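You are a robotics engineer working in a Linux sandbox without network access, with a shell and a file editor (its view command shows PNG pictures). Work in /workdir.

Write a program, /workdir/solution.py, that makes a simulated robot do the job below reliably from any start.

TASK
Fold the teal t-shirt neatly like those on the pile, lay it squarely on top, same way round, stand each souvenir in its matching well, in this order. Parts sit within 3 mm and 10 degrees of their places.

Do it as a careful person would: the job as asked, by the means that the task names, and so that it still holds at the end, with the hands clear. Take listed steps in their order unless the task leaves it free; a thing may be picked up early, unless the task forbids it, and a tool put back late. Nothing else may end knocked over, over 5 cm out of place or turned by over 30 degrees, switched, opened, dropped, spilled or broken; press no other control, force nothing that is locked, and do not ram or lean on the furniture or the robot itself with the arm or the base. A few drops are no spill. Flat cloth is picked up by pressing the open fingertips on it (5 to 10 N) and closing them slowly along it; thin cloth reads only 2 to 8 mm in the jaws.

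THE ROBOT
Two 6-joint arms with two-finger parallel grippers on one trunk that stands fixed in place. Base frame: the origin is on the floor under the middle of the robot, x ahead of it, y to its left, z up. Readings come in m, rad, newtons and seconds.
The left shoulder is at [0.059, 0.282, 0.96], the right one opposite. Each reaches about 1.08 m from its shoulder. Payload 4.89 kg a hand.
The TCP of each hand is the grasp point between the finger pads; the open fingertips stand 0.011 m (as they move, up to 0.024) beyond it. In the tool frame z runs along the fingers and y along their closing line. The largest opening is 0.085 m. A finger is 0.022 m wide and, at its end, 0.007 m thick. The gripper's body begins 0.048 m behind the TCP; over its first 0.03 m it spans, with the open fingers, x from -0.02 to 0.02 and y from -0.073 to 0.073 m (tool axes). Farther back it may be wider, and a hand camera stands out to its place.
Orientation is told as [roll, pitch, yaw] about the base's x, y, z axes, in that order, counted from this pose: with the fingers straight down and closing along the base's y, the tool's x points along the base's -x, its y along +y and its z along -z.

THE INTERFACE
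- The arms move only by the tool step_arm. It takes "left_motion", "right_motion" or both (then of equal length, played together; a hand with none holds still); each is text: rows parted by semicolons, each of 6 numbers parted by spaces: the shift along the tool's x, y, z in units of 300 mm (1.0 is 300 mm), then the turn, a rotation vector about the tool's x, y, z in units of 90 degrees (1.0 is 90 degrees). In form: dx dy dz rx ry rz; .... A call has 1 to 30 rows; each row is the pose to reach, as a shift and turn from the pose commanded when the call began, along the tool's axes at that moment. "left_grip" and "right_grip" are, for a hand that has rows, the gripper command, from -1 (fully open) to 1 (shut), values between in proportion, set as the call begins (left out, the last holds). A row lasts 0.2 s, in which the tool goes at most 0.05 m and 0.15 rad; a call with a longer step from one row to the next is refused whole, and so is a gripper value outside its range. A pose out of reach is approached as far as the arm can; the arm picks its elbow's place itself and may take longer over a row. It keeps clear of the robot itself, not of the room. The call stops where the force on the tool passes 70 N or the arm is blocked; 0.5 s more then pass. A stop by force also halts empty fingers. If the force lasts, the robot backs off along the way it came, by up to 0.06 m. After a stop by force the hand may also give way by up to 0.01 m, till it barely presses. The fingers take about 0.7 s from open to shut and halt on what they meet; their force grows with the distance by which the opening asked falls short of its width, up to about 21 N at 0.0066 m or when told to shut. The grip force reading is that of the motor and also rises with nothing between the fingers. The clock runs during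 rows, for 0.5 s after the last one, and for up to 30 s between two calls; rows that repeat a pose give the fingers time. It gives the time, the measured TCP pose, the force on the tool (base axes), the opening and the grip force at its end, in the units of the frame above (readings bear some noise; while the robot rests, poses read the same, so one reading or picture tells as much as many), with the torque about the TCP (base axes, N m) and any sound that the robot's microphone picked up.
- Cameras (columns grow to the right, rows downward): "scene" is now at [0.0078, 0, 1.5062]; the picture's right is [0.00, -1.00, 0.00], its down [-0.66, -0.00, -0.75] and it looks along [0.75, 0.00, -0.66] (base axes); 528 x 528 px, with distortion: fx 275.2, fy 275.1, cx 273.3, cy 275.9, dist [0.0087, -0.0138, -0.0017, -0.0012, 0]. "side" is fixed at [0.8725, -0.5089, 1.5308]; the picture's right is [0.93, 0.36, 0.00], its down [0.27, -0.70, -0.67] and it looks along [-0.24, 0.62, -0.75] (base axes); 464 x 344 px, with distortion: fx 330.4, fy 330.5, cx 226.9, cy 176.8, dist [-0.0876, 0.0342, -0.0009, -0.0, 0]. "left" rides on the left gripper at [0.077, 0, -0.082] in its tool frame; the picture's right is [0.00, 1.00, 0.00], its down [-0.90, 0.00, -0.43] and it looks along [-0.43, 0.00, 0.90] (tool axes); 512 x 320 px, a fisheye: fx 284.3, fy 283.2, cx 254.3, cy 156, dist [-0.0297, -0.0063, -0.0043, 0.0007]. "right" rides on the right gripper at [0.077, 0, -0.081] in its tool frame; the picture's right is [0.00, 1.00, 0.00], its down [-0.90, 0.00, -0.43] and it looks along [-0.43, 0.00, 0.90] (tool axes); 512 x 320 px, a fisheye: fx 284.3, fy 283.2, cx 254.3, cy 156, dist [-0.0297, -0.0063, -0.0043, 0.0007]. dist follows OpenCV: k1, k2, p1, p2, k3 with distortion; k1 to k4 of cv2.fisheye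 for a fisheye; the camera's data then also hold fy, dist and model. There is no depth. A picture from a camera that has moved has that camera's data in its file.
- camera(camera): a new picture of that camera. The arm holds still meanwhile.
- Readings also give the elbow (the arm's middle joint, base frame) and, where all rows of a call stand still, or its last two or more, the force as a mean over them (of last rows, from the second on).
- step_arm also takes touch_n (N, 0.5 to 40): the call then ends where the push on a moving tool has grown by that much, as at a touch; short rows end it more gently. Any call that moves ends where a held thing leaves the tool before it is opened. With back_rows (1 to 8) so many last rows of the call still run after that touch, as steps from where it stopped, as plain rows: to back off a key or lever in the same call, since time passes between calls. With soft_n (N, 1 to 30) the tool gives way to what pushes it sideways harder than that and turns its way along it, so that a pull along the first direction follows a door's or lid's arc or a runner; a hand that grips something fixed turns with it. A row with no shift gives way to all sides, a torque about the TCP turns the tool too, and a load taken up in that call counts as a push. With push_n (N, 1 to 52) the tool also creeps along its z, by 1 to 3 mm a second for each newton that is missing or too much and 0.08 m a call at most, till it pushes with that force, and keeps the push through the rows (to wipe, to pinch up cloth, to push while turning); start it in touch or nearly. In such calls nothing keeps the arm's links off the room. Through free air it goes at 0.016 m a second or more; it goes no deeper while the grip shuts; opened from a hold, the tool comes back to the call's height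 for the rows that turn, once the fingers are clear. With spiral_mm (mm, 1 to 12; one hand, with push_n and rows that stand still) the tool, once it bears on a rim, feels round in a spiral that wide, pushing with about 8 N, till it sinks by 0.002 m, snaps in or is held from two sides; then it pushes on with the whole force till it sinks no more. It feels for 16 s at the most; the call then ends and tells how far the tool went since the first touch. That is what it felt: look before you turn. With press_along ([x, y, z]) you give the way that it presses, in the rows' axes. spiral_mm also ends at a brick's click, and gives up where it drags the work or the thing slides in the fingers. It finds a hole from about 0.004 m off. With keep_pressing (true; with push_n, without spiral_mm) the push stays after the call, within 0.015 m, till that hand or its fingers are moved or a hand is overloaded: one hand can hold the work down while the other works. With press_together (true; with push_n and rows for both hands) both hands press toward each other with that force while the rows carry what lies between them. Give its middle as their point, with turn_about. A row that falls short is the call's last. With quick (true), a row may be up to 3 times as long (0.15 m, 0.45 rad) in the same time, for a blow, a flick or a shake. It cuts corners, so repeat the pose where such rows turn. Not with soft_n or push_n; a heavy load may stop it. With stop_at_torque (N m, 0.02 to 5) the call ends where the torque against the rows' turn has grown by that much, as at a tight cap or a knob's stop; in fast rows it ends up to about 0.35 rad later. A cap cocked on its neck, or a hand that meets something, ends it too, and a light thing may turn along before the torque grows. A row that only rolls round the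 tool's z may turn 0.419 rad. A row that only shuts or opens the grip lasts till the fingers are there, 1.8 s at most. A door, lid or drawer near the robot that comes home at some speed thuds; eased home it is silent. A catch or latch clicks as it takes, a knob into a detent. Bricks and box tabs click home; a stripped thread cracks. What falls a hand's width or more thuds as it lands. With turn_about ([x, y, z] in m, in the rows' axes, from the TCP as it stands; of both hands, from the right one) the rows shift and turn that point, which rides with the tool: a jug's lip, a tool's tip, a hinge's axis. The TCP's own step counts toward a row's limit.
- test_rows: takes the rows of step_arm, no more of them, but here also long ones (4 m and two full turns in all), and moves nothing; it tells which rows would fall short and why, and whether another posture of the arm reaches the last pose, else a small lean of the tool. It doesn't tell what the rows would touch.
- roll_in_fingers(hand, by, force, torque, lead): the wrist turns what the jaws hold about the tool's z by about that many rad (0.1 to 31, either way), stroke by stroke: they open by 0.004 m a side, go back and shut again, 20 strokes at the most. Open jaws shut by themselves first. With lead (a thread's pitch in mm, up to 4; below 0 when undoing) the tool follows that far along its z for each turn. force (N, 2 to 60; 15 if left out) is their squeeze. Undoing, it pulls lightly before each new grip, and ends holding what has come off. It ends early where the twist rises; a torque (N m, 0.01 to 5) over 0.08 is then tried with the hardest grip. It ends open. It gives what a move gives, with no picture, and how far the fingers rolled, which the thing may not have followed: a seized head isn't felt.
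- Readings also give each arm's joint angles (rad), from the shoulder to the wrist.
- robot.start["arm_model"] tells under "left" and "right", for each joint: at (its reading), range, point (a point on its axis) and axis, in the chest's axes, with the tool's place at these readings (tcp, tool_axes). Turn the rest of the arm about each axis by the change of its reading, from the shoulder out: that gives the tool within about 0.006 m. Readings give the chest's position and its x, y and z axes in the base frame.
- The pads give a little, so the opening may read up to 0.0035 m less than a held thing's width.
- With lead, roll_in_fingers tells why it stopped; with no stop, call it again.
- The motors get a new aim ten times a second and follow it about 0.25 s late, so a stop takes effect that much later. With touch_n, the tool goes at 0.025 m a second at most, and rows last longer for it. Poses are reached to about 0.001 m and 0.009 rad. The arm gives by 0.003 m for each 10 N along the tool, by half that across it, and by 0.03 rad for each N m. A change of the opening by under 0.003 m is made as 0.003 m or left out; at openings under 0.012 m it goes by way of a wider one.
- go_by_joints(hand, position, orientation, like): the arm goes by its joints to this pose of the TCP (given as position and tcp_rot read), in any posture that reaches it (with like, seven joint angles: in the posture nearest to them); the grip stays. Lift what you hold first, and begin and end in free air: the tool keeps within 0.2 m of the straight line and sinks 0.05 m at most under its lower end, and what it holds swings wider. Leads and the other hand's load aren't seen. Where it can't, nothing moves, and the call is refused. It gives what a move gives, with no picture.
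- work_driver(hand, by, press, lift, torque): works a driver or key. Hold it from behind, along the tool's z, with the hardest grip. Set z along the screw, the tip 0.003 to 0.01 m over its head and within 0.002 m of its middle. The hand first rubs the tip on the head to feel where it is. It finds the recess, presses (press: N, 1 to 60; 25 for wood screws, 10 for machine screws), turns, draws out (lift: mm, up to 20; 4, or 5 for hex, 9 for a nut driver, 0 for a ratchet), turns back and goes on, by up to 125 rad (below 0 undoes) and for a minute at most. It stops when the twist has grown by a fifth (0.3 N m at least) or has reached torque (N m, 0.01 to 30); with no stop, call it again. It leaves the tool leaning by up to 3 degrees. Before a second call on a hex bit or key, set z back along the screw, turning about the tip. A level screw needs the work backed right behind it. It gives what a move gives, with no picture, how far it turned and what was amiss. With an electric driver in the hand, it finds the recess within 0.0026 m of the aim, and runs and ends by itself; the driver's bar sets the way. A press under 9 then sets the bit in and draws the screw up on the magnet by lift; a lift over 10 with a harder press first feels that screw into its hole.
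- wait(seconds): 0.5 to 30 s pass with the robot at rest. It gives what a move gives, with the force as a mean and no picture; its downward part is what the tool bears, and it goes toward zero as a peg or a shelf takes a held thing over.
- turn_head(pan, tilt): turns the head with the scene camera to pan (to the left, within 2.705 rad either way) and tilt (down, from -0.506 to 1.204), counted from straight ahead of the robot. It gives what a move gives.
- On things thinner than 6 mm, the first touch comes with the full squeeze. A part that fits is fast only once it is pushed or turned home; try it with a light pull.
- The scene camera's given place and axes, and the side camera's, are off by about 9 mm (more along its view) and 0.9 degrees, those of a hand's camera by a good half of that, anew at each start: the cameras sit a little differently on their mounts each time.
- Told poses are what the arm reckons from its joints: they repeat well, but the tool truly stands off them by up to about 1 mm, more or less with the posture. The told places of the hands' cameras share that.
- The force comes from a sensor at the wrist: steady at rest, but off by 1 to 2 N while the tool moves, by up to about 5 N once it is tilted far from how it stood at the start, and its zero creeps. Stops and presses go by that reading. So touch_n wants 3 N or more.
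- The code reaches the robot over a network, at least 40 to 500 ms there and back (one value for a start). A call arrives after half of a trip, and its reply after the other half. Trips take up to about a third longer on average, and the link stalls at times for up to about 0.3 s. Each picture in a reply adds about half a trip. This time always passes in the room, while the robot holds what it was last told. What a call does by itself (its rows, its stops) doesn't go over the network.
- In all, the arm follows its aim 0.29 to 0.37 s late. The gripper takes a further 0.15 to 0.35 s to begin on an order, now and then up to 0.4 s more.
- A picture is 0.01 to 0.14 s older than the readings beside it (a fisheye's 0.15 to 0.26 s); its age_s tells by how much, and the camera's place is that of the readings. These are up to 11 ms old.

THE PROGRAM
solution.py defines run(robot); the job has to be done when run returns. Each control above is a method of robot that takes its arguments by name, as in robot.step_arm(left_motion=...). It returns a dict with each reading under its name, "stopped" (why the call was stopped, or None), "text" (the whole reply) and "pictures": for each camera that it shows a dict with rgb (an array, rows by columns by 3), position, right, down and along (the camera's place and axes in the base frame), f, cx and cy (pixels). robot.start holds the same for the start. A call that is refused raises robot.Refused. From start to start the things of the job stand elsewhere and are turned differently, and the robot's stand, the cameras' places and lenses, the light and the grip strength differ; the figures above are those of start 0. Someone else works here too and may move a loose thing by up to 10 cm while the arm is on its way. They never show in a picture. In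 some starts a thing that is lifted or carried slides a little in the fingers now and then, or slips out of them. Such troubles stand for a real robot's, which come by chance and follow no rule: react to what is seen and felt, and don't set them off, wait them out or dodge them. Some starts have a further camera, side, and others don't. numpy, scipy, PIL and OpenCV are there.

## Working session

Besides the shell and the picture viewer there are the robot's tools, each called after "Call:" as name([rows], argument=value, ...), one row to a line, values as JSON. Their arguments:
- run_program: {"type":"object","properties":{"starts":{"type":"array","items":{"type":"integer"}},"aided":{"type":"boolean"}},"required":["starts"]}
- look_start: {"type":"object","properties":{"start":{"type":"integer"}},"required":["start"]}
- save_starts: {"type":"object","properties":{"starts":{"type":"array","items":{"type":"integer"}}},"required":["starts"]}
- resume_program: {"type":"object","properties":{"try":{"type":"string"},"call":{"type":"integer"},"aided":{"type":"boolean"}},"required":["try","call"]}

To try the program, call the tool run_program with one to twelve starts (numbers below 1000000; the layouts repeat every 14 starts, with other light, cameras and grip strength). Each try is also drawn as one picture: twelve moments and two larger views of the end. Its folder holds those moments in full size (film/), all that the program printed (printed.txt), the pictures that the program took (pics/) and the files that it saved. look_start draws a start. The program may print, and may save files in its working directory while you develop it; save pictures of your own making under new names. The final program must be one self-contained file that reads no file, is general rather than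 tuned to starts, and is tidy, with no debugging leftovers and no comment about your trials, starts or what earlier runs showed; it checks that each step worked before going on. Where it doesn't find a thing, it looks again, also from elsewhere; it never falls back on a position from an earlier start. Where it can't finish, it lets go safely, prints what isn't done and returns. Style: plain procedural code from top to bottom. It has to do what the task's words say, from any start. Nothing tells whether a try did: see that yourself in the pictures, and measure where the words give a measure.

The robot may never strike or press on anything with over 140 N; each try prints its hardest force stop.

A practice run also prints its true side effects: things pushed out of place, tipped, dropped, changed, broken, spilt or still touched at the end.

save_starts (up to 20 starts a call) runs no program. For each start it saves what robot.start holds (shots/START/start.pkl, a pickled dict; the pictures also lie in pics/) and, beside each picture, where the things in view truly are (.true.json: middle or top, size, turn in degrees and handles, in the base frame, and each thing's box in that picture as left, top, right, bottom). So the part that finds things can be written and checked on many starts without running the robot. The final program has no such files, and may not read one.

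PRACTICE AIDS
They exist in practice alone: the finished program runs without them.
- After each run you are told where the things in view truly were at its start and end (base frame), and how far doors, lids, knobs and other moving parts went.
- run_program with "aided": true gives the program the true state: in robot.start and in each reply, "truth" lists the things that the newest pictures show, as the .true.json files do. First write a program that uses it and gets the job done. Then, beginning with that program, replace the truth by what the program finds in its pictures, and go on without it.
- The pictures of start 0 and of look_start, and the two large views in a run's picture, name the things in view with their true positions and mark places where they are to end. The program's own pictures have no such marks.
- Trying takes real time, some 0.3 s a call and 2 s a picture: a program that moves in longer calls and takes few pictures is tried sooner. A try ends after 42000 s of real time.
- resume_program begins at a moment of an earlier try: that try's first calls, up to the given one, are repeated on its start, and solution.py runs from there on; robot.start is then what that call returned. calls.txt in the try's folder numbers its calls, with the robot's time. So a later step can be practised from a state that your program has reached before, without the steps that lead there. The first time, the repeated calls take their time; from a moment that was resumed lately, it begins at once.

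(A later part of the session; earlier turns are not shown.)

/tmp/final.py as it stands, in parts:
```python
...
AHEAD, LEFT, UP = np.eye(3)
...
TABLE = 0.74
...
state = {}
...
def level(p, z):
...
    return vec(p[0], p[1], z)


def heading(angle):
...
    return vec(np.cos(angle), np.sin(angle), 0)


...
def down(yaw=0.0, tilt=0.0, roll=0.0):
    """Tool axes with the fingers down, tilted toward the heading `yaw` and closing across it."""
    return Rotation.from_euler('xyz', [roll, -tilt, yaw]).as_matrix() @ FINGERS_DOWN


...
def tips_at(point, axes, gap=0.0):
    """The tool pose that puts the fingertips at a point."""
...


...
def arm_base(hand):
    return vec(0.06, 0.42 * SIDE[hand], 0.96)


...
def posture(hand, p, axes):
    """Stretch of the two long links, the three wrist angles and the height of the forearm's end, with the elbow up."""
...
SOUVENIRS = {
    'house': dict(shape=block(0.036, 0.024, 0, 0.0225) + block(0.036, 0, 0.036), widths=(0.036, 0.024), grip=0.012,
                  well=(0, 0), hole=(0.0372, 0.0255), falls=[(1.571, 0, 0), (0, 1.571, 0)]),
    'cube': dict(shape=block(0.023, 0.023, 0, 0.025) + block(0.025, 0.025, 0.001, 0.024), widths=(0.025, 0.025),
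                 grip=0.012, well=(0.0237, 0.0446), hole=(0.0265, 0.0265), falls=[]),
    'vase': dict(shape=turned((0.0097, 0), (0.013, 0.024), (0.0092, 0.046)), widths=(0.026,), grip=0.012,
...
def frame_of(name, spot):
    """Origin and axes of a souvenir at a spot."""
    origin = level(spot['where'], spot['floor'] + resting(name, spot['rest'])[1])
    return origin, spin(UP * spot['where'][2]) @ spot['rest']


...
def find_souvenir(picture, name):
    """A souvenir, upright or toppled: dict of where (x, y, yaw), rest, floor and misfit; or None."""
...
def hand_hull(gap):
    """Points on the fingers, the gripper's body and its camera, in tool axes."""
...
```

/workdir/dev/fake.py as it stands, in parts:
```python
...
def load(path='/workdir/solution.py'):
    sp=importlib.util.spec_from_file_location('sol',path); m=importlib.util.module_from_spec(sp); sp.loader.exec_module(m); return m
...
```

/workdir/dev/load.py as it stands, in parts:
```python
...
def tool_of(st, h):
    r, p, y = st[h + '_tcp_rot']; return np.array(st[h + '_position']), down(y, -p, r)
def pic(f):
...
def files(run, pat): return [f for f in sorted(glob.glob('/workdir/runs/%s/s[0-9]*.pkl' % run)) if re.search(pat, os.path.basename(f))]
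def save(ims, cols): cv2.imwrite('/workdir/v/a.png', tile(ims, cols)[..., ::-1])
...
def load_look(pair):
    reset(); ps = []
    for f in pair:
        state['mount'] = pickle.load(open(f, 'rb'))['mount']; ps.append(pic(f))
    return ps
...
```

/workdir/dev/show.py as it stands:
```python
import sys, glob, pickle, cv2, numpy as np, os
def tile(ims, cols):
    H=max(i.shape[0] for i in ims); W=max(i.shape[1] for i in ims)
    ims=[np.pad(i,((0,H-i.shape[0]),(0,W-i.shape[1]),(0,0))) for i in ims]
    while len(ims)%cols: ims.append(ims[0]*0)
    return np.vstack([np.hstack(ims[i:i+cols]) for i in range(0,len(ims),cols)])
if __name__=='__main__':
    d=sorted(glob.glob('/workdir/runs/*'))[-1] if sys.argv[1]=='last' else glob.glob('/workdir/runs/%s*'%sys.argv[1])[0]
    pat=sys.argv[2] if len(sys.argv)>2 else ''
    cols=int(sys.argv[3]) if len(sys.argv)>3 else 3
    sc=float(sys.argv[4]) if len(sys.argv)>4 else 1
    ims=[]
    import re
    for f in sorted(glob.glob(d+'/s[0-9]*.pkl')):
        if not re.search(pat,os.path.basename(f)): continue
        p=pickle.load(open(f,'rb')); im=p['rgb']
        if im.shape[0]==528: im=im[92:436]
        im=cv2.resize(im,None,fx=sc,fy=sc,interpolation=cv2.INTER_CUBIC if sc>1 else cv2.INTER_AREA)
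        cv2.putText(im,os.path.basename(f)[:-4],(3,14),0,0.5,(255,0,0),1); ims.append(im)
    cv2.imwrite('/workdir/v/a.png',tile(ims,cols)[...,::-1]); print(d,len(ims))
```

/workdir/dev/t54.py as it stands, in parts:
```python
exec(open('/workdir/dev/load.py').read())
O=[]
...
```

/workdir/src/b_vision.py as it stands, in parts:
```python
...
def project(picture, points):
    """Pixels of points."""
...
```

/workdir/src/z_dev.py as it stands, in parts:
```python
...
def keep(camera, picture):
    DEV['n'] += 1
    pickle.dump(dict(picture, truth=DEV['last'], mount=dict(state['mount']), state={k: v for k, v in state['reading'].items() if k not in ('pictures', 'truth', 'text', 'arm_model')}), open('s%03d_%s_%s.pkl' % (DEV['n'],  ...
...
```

```bash
cd /workdir; cat > dev/t55.py <<'E'
"""t55.py RUN FIRST LAST NAMES: what find_souvenir makes of pictures"""
exec(open('/workdir/dev/load.py').read())
run,a,b=sys.argv[1],int(sys.argv[2]),int(sys.argv[3]); names=sys.argv[4].split(',')
ims=[]; fs=[f for f in files(run,'.') if a<=int(os.path.basename(f)[1:4])<=b]
load_look([fs[0]]); keep={}
for f in fs:
    p=load_look([f])[0]; state.update(keep); s=os.path.basename(f)[:-4]+' '+str(p['state'][p['cam']+'_position'].__class__(np.round(p['state'][p['cam']+'_position'],3).tolist()))
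    im=p['rgb'].copy()
    for n in names:
        r=find_souvenir(p,n)
        if r: 
            s+=' | %s %s up %.2f fl %.3f mis %.2f'%(n,r['where'].round(3),r['rest'][2,2],r['floor'],1000*r['misfit']); keep[n]=r
            o,ax=frame_of(n,r); h=cv2.convexHull(project(p,o+np.array(SOUVENIRS[n]['shape'])@ax.T).astype(np.int32)); cv2.polylines(im,[h],True,(0,0,255),1)
        else: s+=' | %s -'%n
    print(s); cv2.putText(im,os.path.basename(f)[:-4],(3,12),0,0.45,(255,0,0),1); ims.append(im)
save(ims,3)
E
python3 dev/t55.py 026_start63 5 16 cube,house,tower
```

```text
s005_ready_left [0.679, 0.219, 1.0] | cube [0.725 0.042 1.099] up 1.00 fl 0.740 mis 0.68 | house [0.683 0.149 1.685] up 1.00 fl 0.740 mis 0.61 | tower [0.737 0.204 0.779] up 1.00 fl 0.740 mis 0.77
s006_clear_left [0.683, 0.149, 0.839] | cube [0.725 0.041 1.103] up 1.00 fl 0.740 mis 0.53 | house [0.704 0.197 1.705] up 1.00 fl 0.740 mis 0.61 | tower -
s007_clear_left [0.725, 0.042, 0.841] | cube [0.725 0.041 1.119] up 1.00 fl 0.740 mis 0.51 | house [0.704 0.196 1.724] up 1.00 fl 0.740 mis 0.50 | tower [0.737 0.203 0.804] up 1.00 fl 0.740 mis 0.89
s008_clear_left [0.612, 0.334, 0.841] | cube [0.612 0.334 1.063] up 1.00 fl 0.740 mis 0.52 | house - | tower -
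s009_clear_left [0.75, -0.103, 0.839] | cube - | house - | tower -
s010_clear_left [0.627, 0.395, 0.842] | cube [0.613 0.336 1.073] up 1.00 fl 0.740 mis 1.11 | house - | tower -
s011_clear_left [0.705, 0.171, 0.842] | cube [0.614 0.331 1.123] up 1.00 fl 0.740 mis 1.47 | house [0.705 0.196 1.776] up 1.00 fl 0.740 mis 0.56 | tower -
s012_clear_left [0.705, 0.171, 0.842] | cube [0.614 0.33  1.139] up 1.00 fl 0.740 mis 1.41 | house [0.705 0.195 1.768] up 1.00 fl 0.740 mis 0.61 | tower -
s013_clear_left [0.722, 0.165, 0.891] | cube - | house [0.704 0.197 1.688] up 1.00 fl 0.740 mis 0.42 | tower [0.737 0.203 0.857] up 1.00 fl 0.740 mis 0.75
s014_clear_left [0.708, 0.168, 0.843] | cube [0.614 0.33  1.176] up 1.00 fl 0.740 mis 1.29 | house [0.705 0.195 1.758] up 1.00 fl 0.740 mis 0.61 | tower -
s015_clear_left [0.708, 0.168, 0.843] | cube [0.614 0.33  1.175] up 1.00 fl 0.740 mis 0.88 | house [0.705 0.195 1.746] up 1.00 fl 0.740 mis 0.56 | tower -
s016_clear_left [0.726, 0.162, 0.891] | cube - | house [0.705 0.197 1.67 ] up 1.00 fl 0.740 mis 0.46 | tower [0.737 0.203 0.848] up 1.00 fl 0.740 mis 0.92
```

View /workdir/v/a.png

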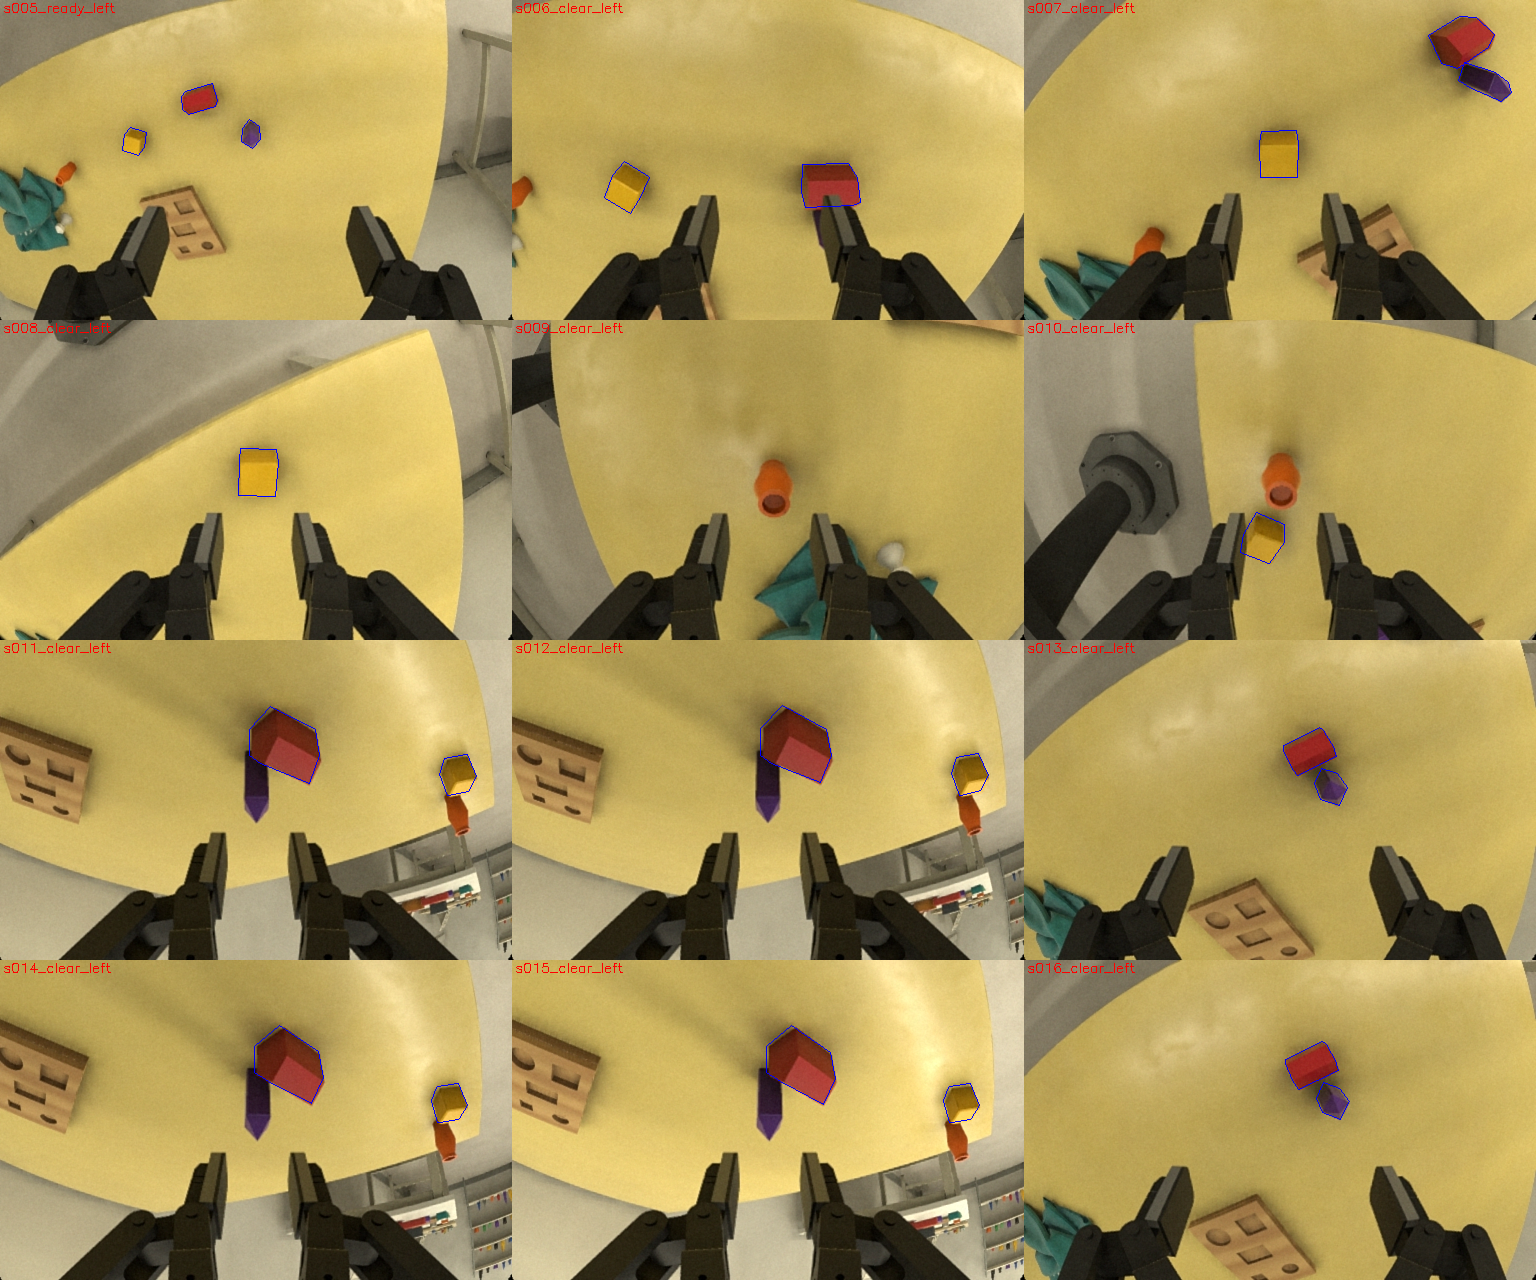

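```bash
cd /workdir; ls shots; python3 - <<'E'
import json,glob
for s in (1,15,29,43):
    for f in glob.glob('/workdir/shots/%d/pics/*scene*.true.json'%s)+glob.glob('/workdir/runs/*_start%d/pics/000_scene.true.json'%s)[-1:]:
        print(f,[(t['name'].split()[-1],t.get('centre')) for t in json.load(open(f))][:9] if isinstance(json.load(open(f)),list) else json.load(open(f)).keys())
E
python3 dev/t55.py 026_start57 5 16 house; python3 dev/t55.py 025_start43 5 12 house | cut -c1-140; cat src/a_base.py
```

```text
0
1
10
11
12
13
2
3
4
5
6
7
8
9
/workdir/shots/1/pics/000_scene.true.json dict_keys(['time_s', 'things'])
s005_ready_left [0.679, 0.219, 1.001] | house [1.03  0.005 1.974] up 1.00 fl 0.740 mis 0.72
s006_clear_left [0.729, 0.235, 0.841] | house -
s007_clear_left [0.934, 0.245, 0.849] | house -
s008_clear_left [0.933, 0.243, 0.849] | house -
s009_clear_left [0.751, -0.028, 0.84] | house -
s010_clear_left [0.864, 0.189, 0.85] | house -
s011_clear_left [0.858, 0.186, 0.848] | house -
s012_clear_left [0.822, 0.098, 0.853] | house [1.029 0.001 1.965] up 1.00 fl 0.740 mis 0.48
s013_clear_left [0.903, 0.277, 0.862] | house -
s014_clear_left [0.903, 0.276, 0.862] | house -
s015_clear_left [0.754, -0.136, 0.853] | house -
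s016_clear_left [0.85, 0.218, 0.891] | house -
s005_ready_left [0.679, 0.219, 1.0] | house [1.023 0.    1.962] up 1.00 fl 0.740 mis 0.82
s006_ready_left [0.679, -0.0, 0.999] | house [ 1.024 -0.001  1.942] up 1.00 fl 0.740 mis 0.77
s007_clear_right [0.974, -0.018, 0.826] | house [ 1.026 -0.002  1.971] up 1.00 fl 0.740 mis 0.66
s008_clear_right [0.737, -0.002, 0.826] | house [0.762 0.046 2.636] up 1.00 fl 0.740 mis 0.73
s009_clear_left [0.725, 0.234, 0.841] | house -
s010_clear_left [0.659, 0.335, 0.841] | house -
s011_clear_left [0.743, -0.032, 0.84] | house [0.761 0.047 2.658] up 1.00 fl 0.740 mis 0.27
s012_clear_left [0.659, 0.395, 0.84] | house -
"""Fold the teal t-shirt, lay it on the pile and stand the souvenirs in their wells.

The middle of the table is cleared first. The shirt is opened out by its corners, laid face down
and folded with both hands. The pile is slid within reach of both hands for the packet, then pile
and stand go back where they were and the souvenirs are set into their wells.
"""
from itertools import product

import cv2
import numpy as np
from scipy.ndimage import binary_fill_holes
from scipy.spatial.transform import Rotation

HANDS = ('left', 'right')
OTHER = {'left': 'right', 'right': 'left'}
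SIDE = {'left': 1, 'right': -1}
AHEAD, LEFT, UP = np.eye(3)
FINGERS_DOWN = np.diag([-1.0, 1.0, -1.0])
WIDE = 0.085
TABLE = 0.74

# What is known so far: the last readings, the commanded poses and where the things are.
state = {}


class Setback(Exception):
    """A step did not work out."""


# ---------------------------------------------------------------- geometry

def vec(*values):
    return np.array(values, float)


def unit(v):
    return np.asarray(v, float) / max(np.linalg.norm(v), 1e-12)


def dist(a, b):
    """Distance as seen from above."""
    return float(np.hypot(a[0] - b[0], a[1] - b[1]))


def level(p, z):
    """The place p at the height z."""
    return vec(p[0], p[1], z)


def heading(angle):
    """The level direction at this angle to the left of straight ahead."""
    return vec(np.cos(angle), np.sin(angle), 0)


def bearing(v):
    """The angle of a direction as seen from above."""
    return float(np.arctan2(v[1], v[0]))


def wrap(angle, period=2 * np.pi):
    return (angle + period / 2) % period - period / 2


def spin(rotvec):
    """The matrix of a rotation vector."""
    return Rotation.from_rotvec(np.asarray(rotvec, float)).as_matrix()


def angle_between(a, b):
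    return Rotation.from_matrix(a.T @ b).magnitude()


def down(yaw=0.0, tilt=0.0, roll=0.0):
    """Tool axes with the fingers down, tilted toward the heading `yaw` and closing across it."""
    return Rotation.from_euler('xyz', [roll, -tilt, yaw]).as_matrix() @ FINGERS_DOWN


def blend(a, b, share):
    """The pose (position, axes) part of the way from a to b."""
    turn = Rotation.from_matrix(a[1].T @ b[1]).as_rotvec()
    return a[0] + (b[0] - a[0]) * share, a[1] @ spin(turn * share)


def tip_depth(gap):
    """How far the fingertips stand beyond the TCP."""
    return np.sqrt(0.0572 ** 2 - (gap / 2 - 0.0054) ** 2) - 0.0328


def tips_at(point, axes, gap=0.0):
    """The tool pose that puts the fingertips at a point."""
    return np.asarray(point, float) - axes[:, 2] * tip_depth(gap), axes


# ---------------------------------------------------------------- reach

def arm_base(hand):
    return vec(0.06, 0.42 * SIDE[hand], 0.96)


def outward(hand, p):
    """The bearing of a place from the arm's base."""
    return bearing(np.asarray(p) - arm_base(hand))


def posture(hand, p, axes):
    """Stretch of the two long links, the three wrist angles and the height of the forearm's end, with the elbow up."""
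    s, z = -SIDE[hand], axes[:, 2]
    wrist = np.asarray(p) - 0.242 * z - arm_base(hand)
    plane = bearing(wrist) - np.arcsin(np.clip(s * 0.134 / np.hypot(wrist[0], wrist[1]), -1, 1))
    u, v = heading(plane), heading(plane + np.pi / 2)
    link = unit(np.cross(z, v))
    x, y = (wrist - 0.1 * link) @ u, wrist[2] - 0.1 * link[2]
    stretch = np.hypot(x, y)
    elbow = np.arccos(np.clip((stretch ** 2 - 0.425 ** 2 - 0.392 ** 2) / (2 * 0.425 * 0.392), -1, 1))
    shoulder = np.arctan2(x, y) - np.arctan2(0.392 * np.sin(elbow), 0.425 + 0.392 * np.cos(elbow))
    pitch = shoulder + elbow + np.arctan2(link[2], link @ u)
    roll = s * np.arctan2(np.cross(link, -axes[:, 0]) @ z, link @ -axes[:, 0])
    return stretch, pitch, np.arccos(np.clip(s * z @ v, -1, 1)), roll, y + arm_base(hand)[2]


def reachable(hand, p, axes, limit=0.806):
    """Whether the arm reaches a pose with its forearm clear of the table."""
    stretch, pitch, bend, roll, forearm = posture(hand, p, axes)
    joints_allow = -1.05 < pitch < 4.65 and 0.3 < bend < 2.84 and abs(roll) < 2.95
    return 0.2 < stretch < limit and joints_allow and forearm > TABLE + 0.11


def raised(hand, pose, z):
    """The pose lifted toward the height z as far as the arm reaches."""
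    for height in np.arange(z, pose[0][2], -0.01):
        if posture(hand, level(pose[0], height), pose[1])[0] < 0.809:
            return level(pose[0], height), pose[1]
    return pose


def least_tilt(hand, tip, yaw, rise=0.04):
    """The least tilt toward the heading `yaw` with which the fingertips reach a place, or None."""
    for tilt in np.arange(0, 0.8, 0.04):
        if reachable(hand, *tips_at(tip + UP * rise, down(yaw, tilt))):
            return tilt
    return None


# ---------------------------------------------------------------- motion

def call(control, **arguments):
    """Use one of the robot's controls and keep the readings."""
    reply = getattr(state['robot'], control)(**arguments)
    if 'left_position' in reply:
        state['reading'] = reply
    return reply


def measured(hand):
    """The pose that the hand reads."""
    roll, pitch, yaw = state['reading'][hand + '_tcp_rot']
    return np.array(state['reading'][hand + '_position']), down(yaw, -pitch, roll)


def opening(hand):
    return state['reading'][hand + '_grip_width']


def force(hand):
    return np.array(state['reading'][hand + '_force'])


def aim(hand):
    """The pose that the hand was last sent to."""
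    return state['aim'][hand]


def play(paths, grips=None, **options):
    """One call of step_arm through the given poses. Tells whether it ran to its end."""
    for hand, path in paths.items():
        origin, axes = aim(hand)
        rows = [np.r_[axes.T @ (p - origin) / 0.3, Rotation.from_matrix(axes.T @ r).as_rotvec() / (np.pi / 2)]
                for p, r in path]
        options[hand + '_motion'] = ';'.join(' '.join('%.5f' % value for value in row) for row in rows)
        if grips and hand in grips:
            options[hand + '_grip'] = float(np.clip(1 - 2 * grips[hand] / WIDE, -1, 1))
    reply = call('step_arm', **options)
    done = not reply['stopped'] and 'out of reach' not in reply['text']
    for hand, path in paths.items():
        kept = done and 'push_n' not in options and np.linalg.norm(measured(hand)[0] - path[-1][0]) < 0.02
        state['aim'][hand] = path[-1] if kept else measured(hand)
    check_reply(reply, paths, done)  #D
    return done


def move(ways, speed=0.2, turn=0.7, grips=None, settle=0, **options):
    """Move hands together through poses (hand -> pose or list of poses), in m/s and rad/s."""
    ways = {hand: way if isinstance(way, list) else [way] for hand, way in ways.items()}
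    paths = {hand: [aim(hand)] for hand in ways}
    for goals in zip(*ways.values()):
        legs = [(paths[hand][-1], goal) for hand, goal in zip(ways, goals)]
        seconds = max(max(np.linalg.norm(b[0] - a[0]) / speed, angle_between(a[1], b[1]) / turn) for a, b in legs)
        rows = int(np.ceil(seconds / 0.2 - 1e-4))
        for hand, (a, b) in zip(ways, legs):
            paths[hand] += [blend(a, b, (k + 1) / rows) for k in range(rows)]
    paths = {hand: (path[1:] or path) + path[-1:] * settle for hand, path in paths.items()}
    if speed > 0.24 or turn > 0.74:
        options['quick'] = True
    for first in range(0, len(next(iter(paths.values()))), 30):
        if not play({hand: path[first:first + 30] for hand, path in paths.items()}, grips, **options):
            return False
        grips = None
    return True


def grip(grips, rows=3):
    """Set the openings (hand -> m) while the arms hold still."""
    return play({hand: [aim(hand)] * rows for hand in grips}, grips)


def travel(goals, height=0.86, grips=None, speed=0.35, settle=0):
    """Take hands to poses by going up, across and down, never rolling a wrist through its stop."""
    ways = {}
    for hand, goal in goals.items():
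        start, end = raised(hand, aim(hand), height), raised(hand, goal, height)
        middle = blend(start, end, 0.5)
        rolls = [posture(hand, *blend(start, end, s))[3] for s in np.linspace(0, 1, 12)]
        if np.abs(np.diff(rolls)).max() > 2.0:
            middle = middle[0], middle[1] @ spin(UP * np.pi)
        ways[hand] = [start, within_reach(hand, middle), end, goal]
    done = move(ways, speed, 1.3, grips, settle)
    if settle:
        # At rest in free air the reading is the commanded pose; this drops what presses and stops have left over.
        for hand in goals: log('drift', hand, (measured(hand)[0] - aim(hand)[0]) * 1000, angle_between(measured(hand)[1], aim(hand)[1])) if np.linalg.norm(measured(hand)[0] - aim(hand)[0]) > 0.0015 else 0  #D
        state['aim'].update({hand: measured(hand) for hand in goals})
    return done


def within_reach(hand, pose):
    """The pose drawn back toward the arm's base until the arm reaches it."""
    p, axes = pose
    while posture(hand, p, axes)[0] > 0.81 and dist(p, arm_base(hand)) > 0.5:
        p = p - heading(outward(hand, p)) * 0.01
    return p, axes


def rest_pose(hand):
    return vec(0.55, 0.42 * SIDE[hand], 1.03), down()
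```

```bash
cd /workdir; python3 - <<'E'
import json,glob
for s in range(14):
    T=json.load(open('/workdir/shots/%d/pics/000_scene.true.json'%s))['things']
    print(s,[(t['name'].split()[-1][:5],t.get('centre')[:2]) for t in T if 'souv' in t['name']])
E
cat > dev/t56.py <<'E'
exec(open('/workdir/dev/load.py').read())
for tilt in (0.6,0.72,0.85,0.95,1.0,1.1,1.2,1.3):
  for flip in (0,1):
    best=None
    for d in np.arange(0.9,1.2,0.002):
        tip=level(arm_base('right')+heading(0.4)*d,TABLE+0.024); tool=down(0.4+np.pi*flip,tilt*(1-2*flip))
        p,ax=tips_at(tip,tool,0.036); po=posture('right',p,ax); po2=posture('right',p+UP*0.03,ax)
        if max(po[0],po2[0])<0.806: best=(d,np.round(po,2),round((p+hand_hull(0.05)@ax.T)[:,2].min()-TABLE,3))
    print(tilt,flip,best)
E
python3 dev/t56.py
```

```text
0 [('stand', [0.896, 0.136]), ('pawn', [0.691, 0.142]), ('cube', [0.836, 0.264]), ('house', [0.809, 0.013]), ('tower', [0.677, 0.294]), ('vase', [0.708, -0.007])]
1 [('stand', [0.885, 0.235]), ('pawn', [0.821, 0.095]), ('cube', [0.729, 0.234]), ('house', [1.028, -0.001]), ('tower', [0.764, -0.145]), ('vase', [0.749, -0.033])]
2 [('stand', [0.934, 0.164]), ('pawn', [0.77, -0.024]), ('cube', [0.857, -0.127]), ('house', [0.676, 0.246]), ('tower', [0.791, 0.022]), ('vase', [0.773, 0.111])]
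3 [('stand', [0.933, 0.16]), ('pawn', [0.686, 0.164]), ('cube', [0.819, -0.02]), ('house', [0.707, 0.067]), ('tower', [0.745, 0.243]), ('vase', [0.723, -0.155])]
4 [('stand', [0.774, 0.062]), ('pawn', [0.856, 0.294]), ('cube', [0.687, 0.196]), ('house', [0.925, 0.181]), ('tower', [0.923, -0.034]), ('vase', [0.614, 0.033])]
5 [('stand', [0.927, 0.188]), ('pawn', [0.689, 0.013]), ('cube', [0.709, 0.223]), ('house', [0.786, 0.151]), ('tower', [0.72, 0.13]), ('vase', [0.65, 0.092])]
6 [('stand', [0.897, 0.117]), ('pawn', [0.736, 0.244]), ('cube', [0.808, 0.228]), ('house', [0.641, 0.013]), ('tower', [0.657, 0.287]), ('vase', [0.642, 0.14])]
7 [('stand', [0.894, 0.064]), ('pawn', [0.864, -0.193]), ('cube', [0.727, 0.041]), ('house', [0.684, 0.149]), ('tower', [0.738, 0.204]), ('vase', [0.753, -0.107])]
8 [('stand', [0.823, 0.086]), ('pawn', [0.82, 0.266]), ('cube', [0.883, 0.304]), ('house', [0.711, 0.308]), ('tower', [0.64, 0.168]), ('vase', [0.636, 0.23])]
9 [('stand', [0.845, 0.183]), ('pawn', [0.733, 0.337]), ('cube', [0.638, 0.005]), ('house', [0.721, 0.276]), ('tower', [0.63, 0.242]), ('vase', [0.826, 0.339])]
10 [('stand', [0.869, 0.124]), ('pawn', [0.857, -0.002]), ('cube', [0.611, -0.056]), ('house', [0.747, 0.219]), ('tower', [0.666, 0.046]), ('vase', [0.637, 0.136])]
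11 [('stand', [0.858, -0.077]), ('pawn', [0.664, 0.009]), ('cube', [1.024, 0.005]), ('house', [0.732, -0.113]), ('tower', [0.612, -0.113]), ('vase', [0.806, 0.099])]
12 [('stand', [0.92, 0.2]), ('pawn', [0.876, 0.046]), ('cube', [0.681, 0.136]), ('house', [0.647, 0.21]), ('tower', [0.702, 0.182]), ('vase', [0.755, 0.185])]
13 [('stand', [0.918, 0.205]), ('pawn', [0.794, 0.245]), ('cube', [0.721, 0.106]), ('house', [0.714, 0.003]), ('tower', [0.788, 0.05]), ('vase', [0.707, 0.22])]
0.6 0 (np.float64(1.0460000000000003), array([ 0.8 ,  2.39,  1.49, -0.12,  0.93]), np.float64(0.019))
0.6 1 (np.float64(1.0460000000000003), array([0.8 , 2.39, 1.49, 3.02, 0.93]), np.float64(0.019))
0.72 0 (np.float64(1.064), array([ 0.81,  2.53,  1.47, -0.11,  0.9 ]), np.float64(0.018))
0.72 1 (np.float64(1.064), array([0.81, 2.53, 1.47, 3.03, 0.9 ]), np.float64(0.018))
0.85 0 (np.float64(1.076), array([ 0.81,  2.71,  1.46, -0.1 ,  0.86]), np.float64(0.017))
0.85 1 (np.float64(1.076), array([0.81, 2.71, 1.46, 3.04, 0.86]), np.float64(0.017))
0.95 0 (np.float64(1.08), array([ 0.8 ,  2.85,  1.44, -0.09,  0.84]), np.float64(0.011))
0.95 1 (np.float64(1.08), array([0.8 , 2.85, 1.44, 3.05, 0.84]), np.float64(0.016))
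1.0 0 (np.float64(1.0820000000000003), array([ 0.81,  2.91,  1.44, -0.09,  0.82]), np.float64(0.004))
1.0 1 (np.float64(1.0820000000000003), array([0.81, 2.91, 1.44, 3.06, 0.82]), np.float64(0.016))
1.1 0 (np.float64(1.08), array([ 0.8 ,  3.06,  1.43, -0.07,  0.8 ]), np.float64(-0.01))
1.1 1 (np.float64(1.08), array([0.8 , 3.06, 1.43, 3.07, 0.8 ]), np.float64(0.015))
1.2 0 (np.float64(1.076), array([ 0.8 ,  3.19,  1.42, -0.06,  0.77]), np.float64(-0.024))
1.2 1 (np.float64(1.076), array([0.8 , 3.19, 1.42, 3.08, 0.77]), np.float64(0.014))
1.3 0 (np.float64(1.068), array([ 0.81,  3.32,  1.41, -0.04,  0.74]), np.float64(-0.038))
1.3 1 (np.float64(1.068), array([0.81, 3.32, 1.41, 3.1 , 0.74]), np.float64(0.012))
```

```bash
cd /workdir; cat > dev/t57.py <<'E'
"""t57.py RUN PATTERN [FIRST LAST]: small pictures with the tool's place and the call number"""
exec(open('/workdir/dev/load.py').read())
run=sys.argv[1]; ims=[]
nums=[int(os.path.basename(f)[:3]) for f in sorted(glob.glob('/workdir/runs/%s/pics/*.json'%run)) if int(os.path.basename(f)[:3])>0 and not f.endswith('true.json')]
a,b=(int(sys.argv[3]),int(sys.argv[4])) if len(sys.argv)>3 else (0,999)
for f in files(run,sys.argv[2]):
    k=int(os.path.basename(f)[1:4])
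    if not a<=k<=b: continue
    p=pickle.load(open(f,'rb')); cam=f[:-4].split('_')[-1]; im=cv2.resize(p['rgb'],None,fx=0.6,fy=0.6,interpolation=cv2.INTER_AREA)
    cv2.putText(im,'s%d c%d %s %s'%(k,nums[k-1],cam[0],np.round(p['state'][cam+'_position'],2)),(3,12),0,0.42,(0,0,255),1); ims.append(im)
save(ims,5)
E
python3 dev/t57.py 026_start54 seat-
```

```text
(no output)
```

View /workdir/v/a.png

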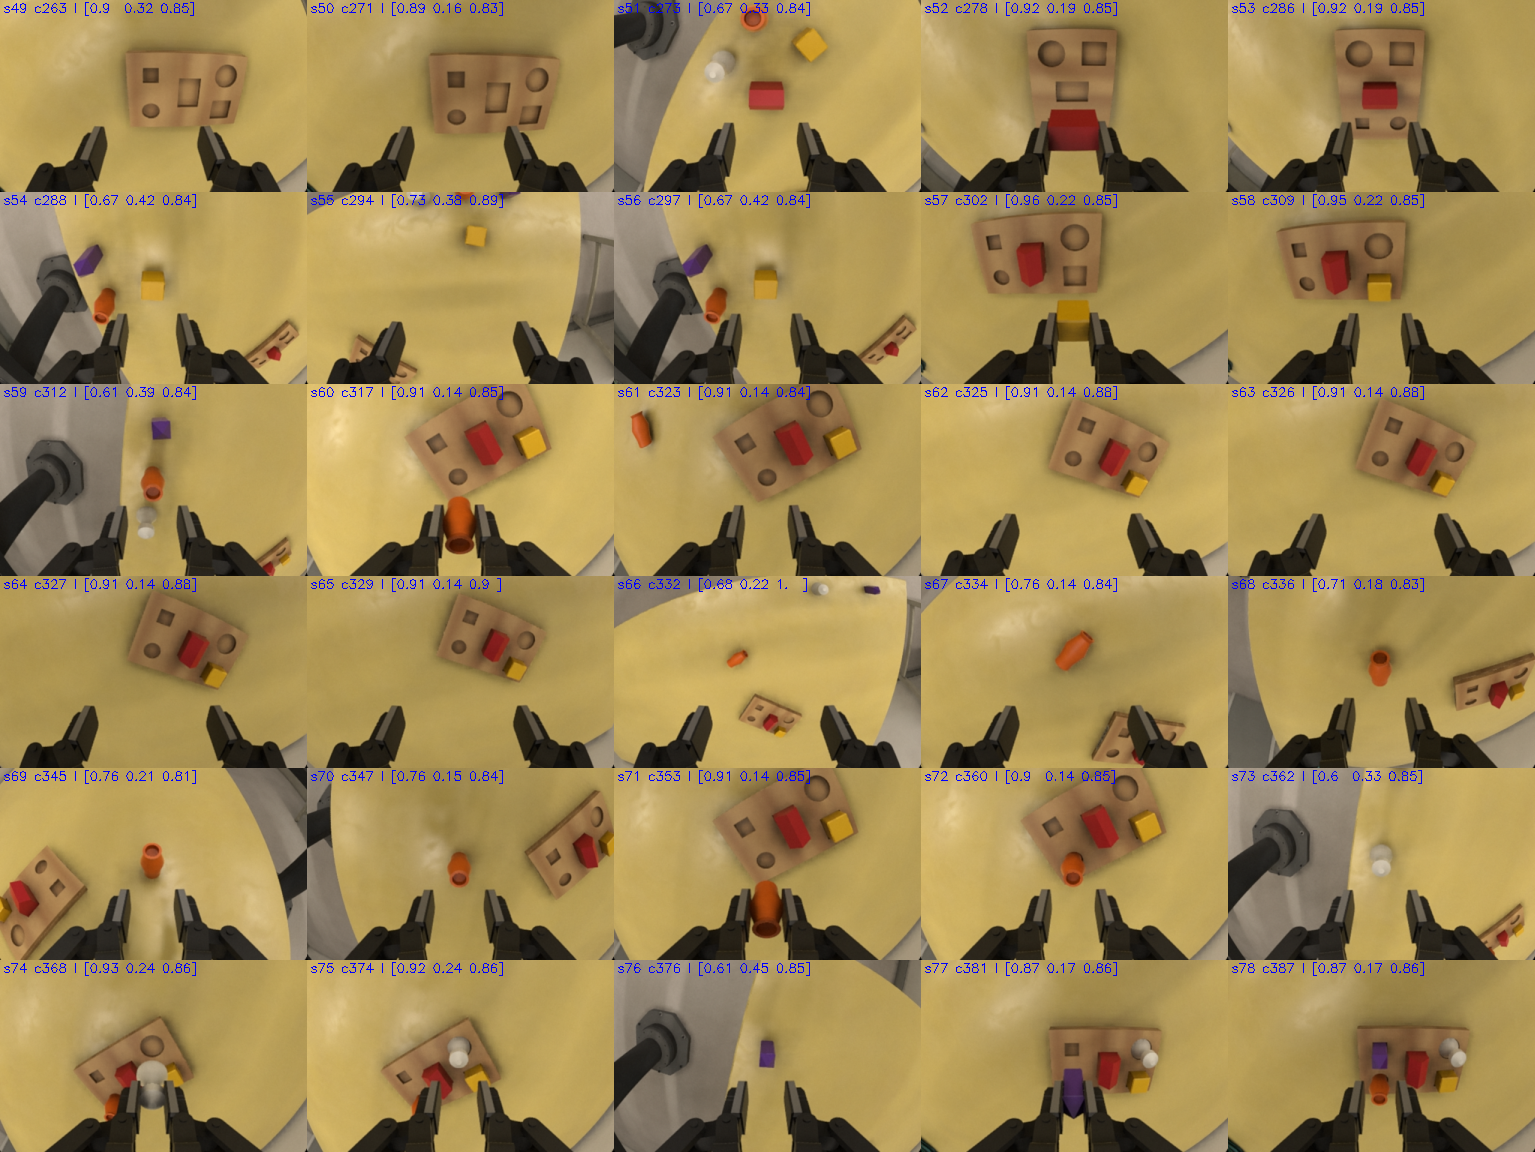

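```bash
cd /workdir; python3 dev/t57.py 026_start62 'ready|clear' 5 40
```

```text
(no output)
```

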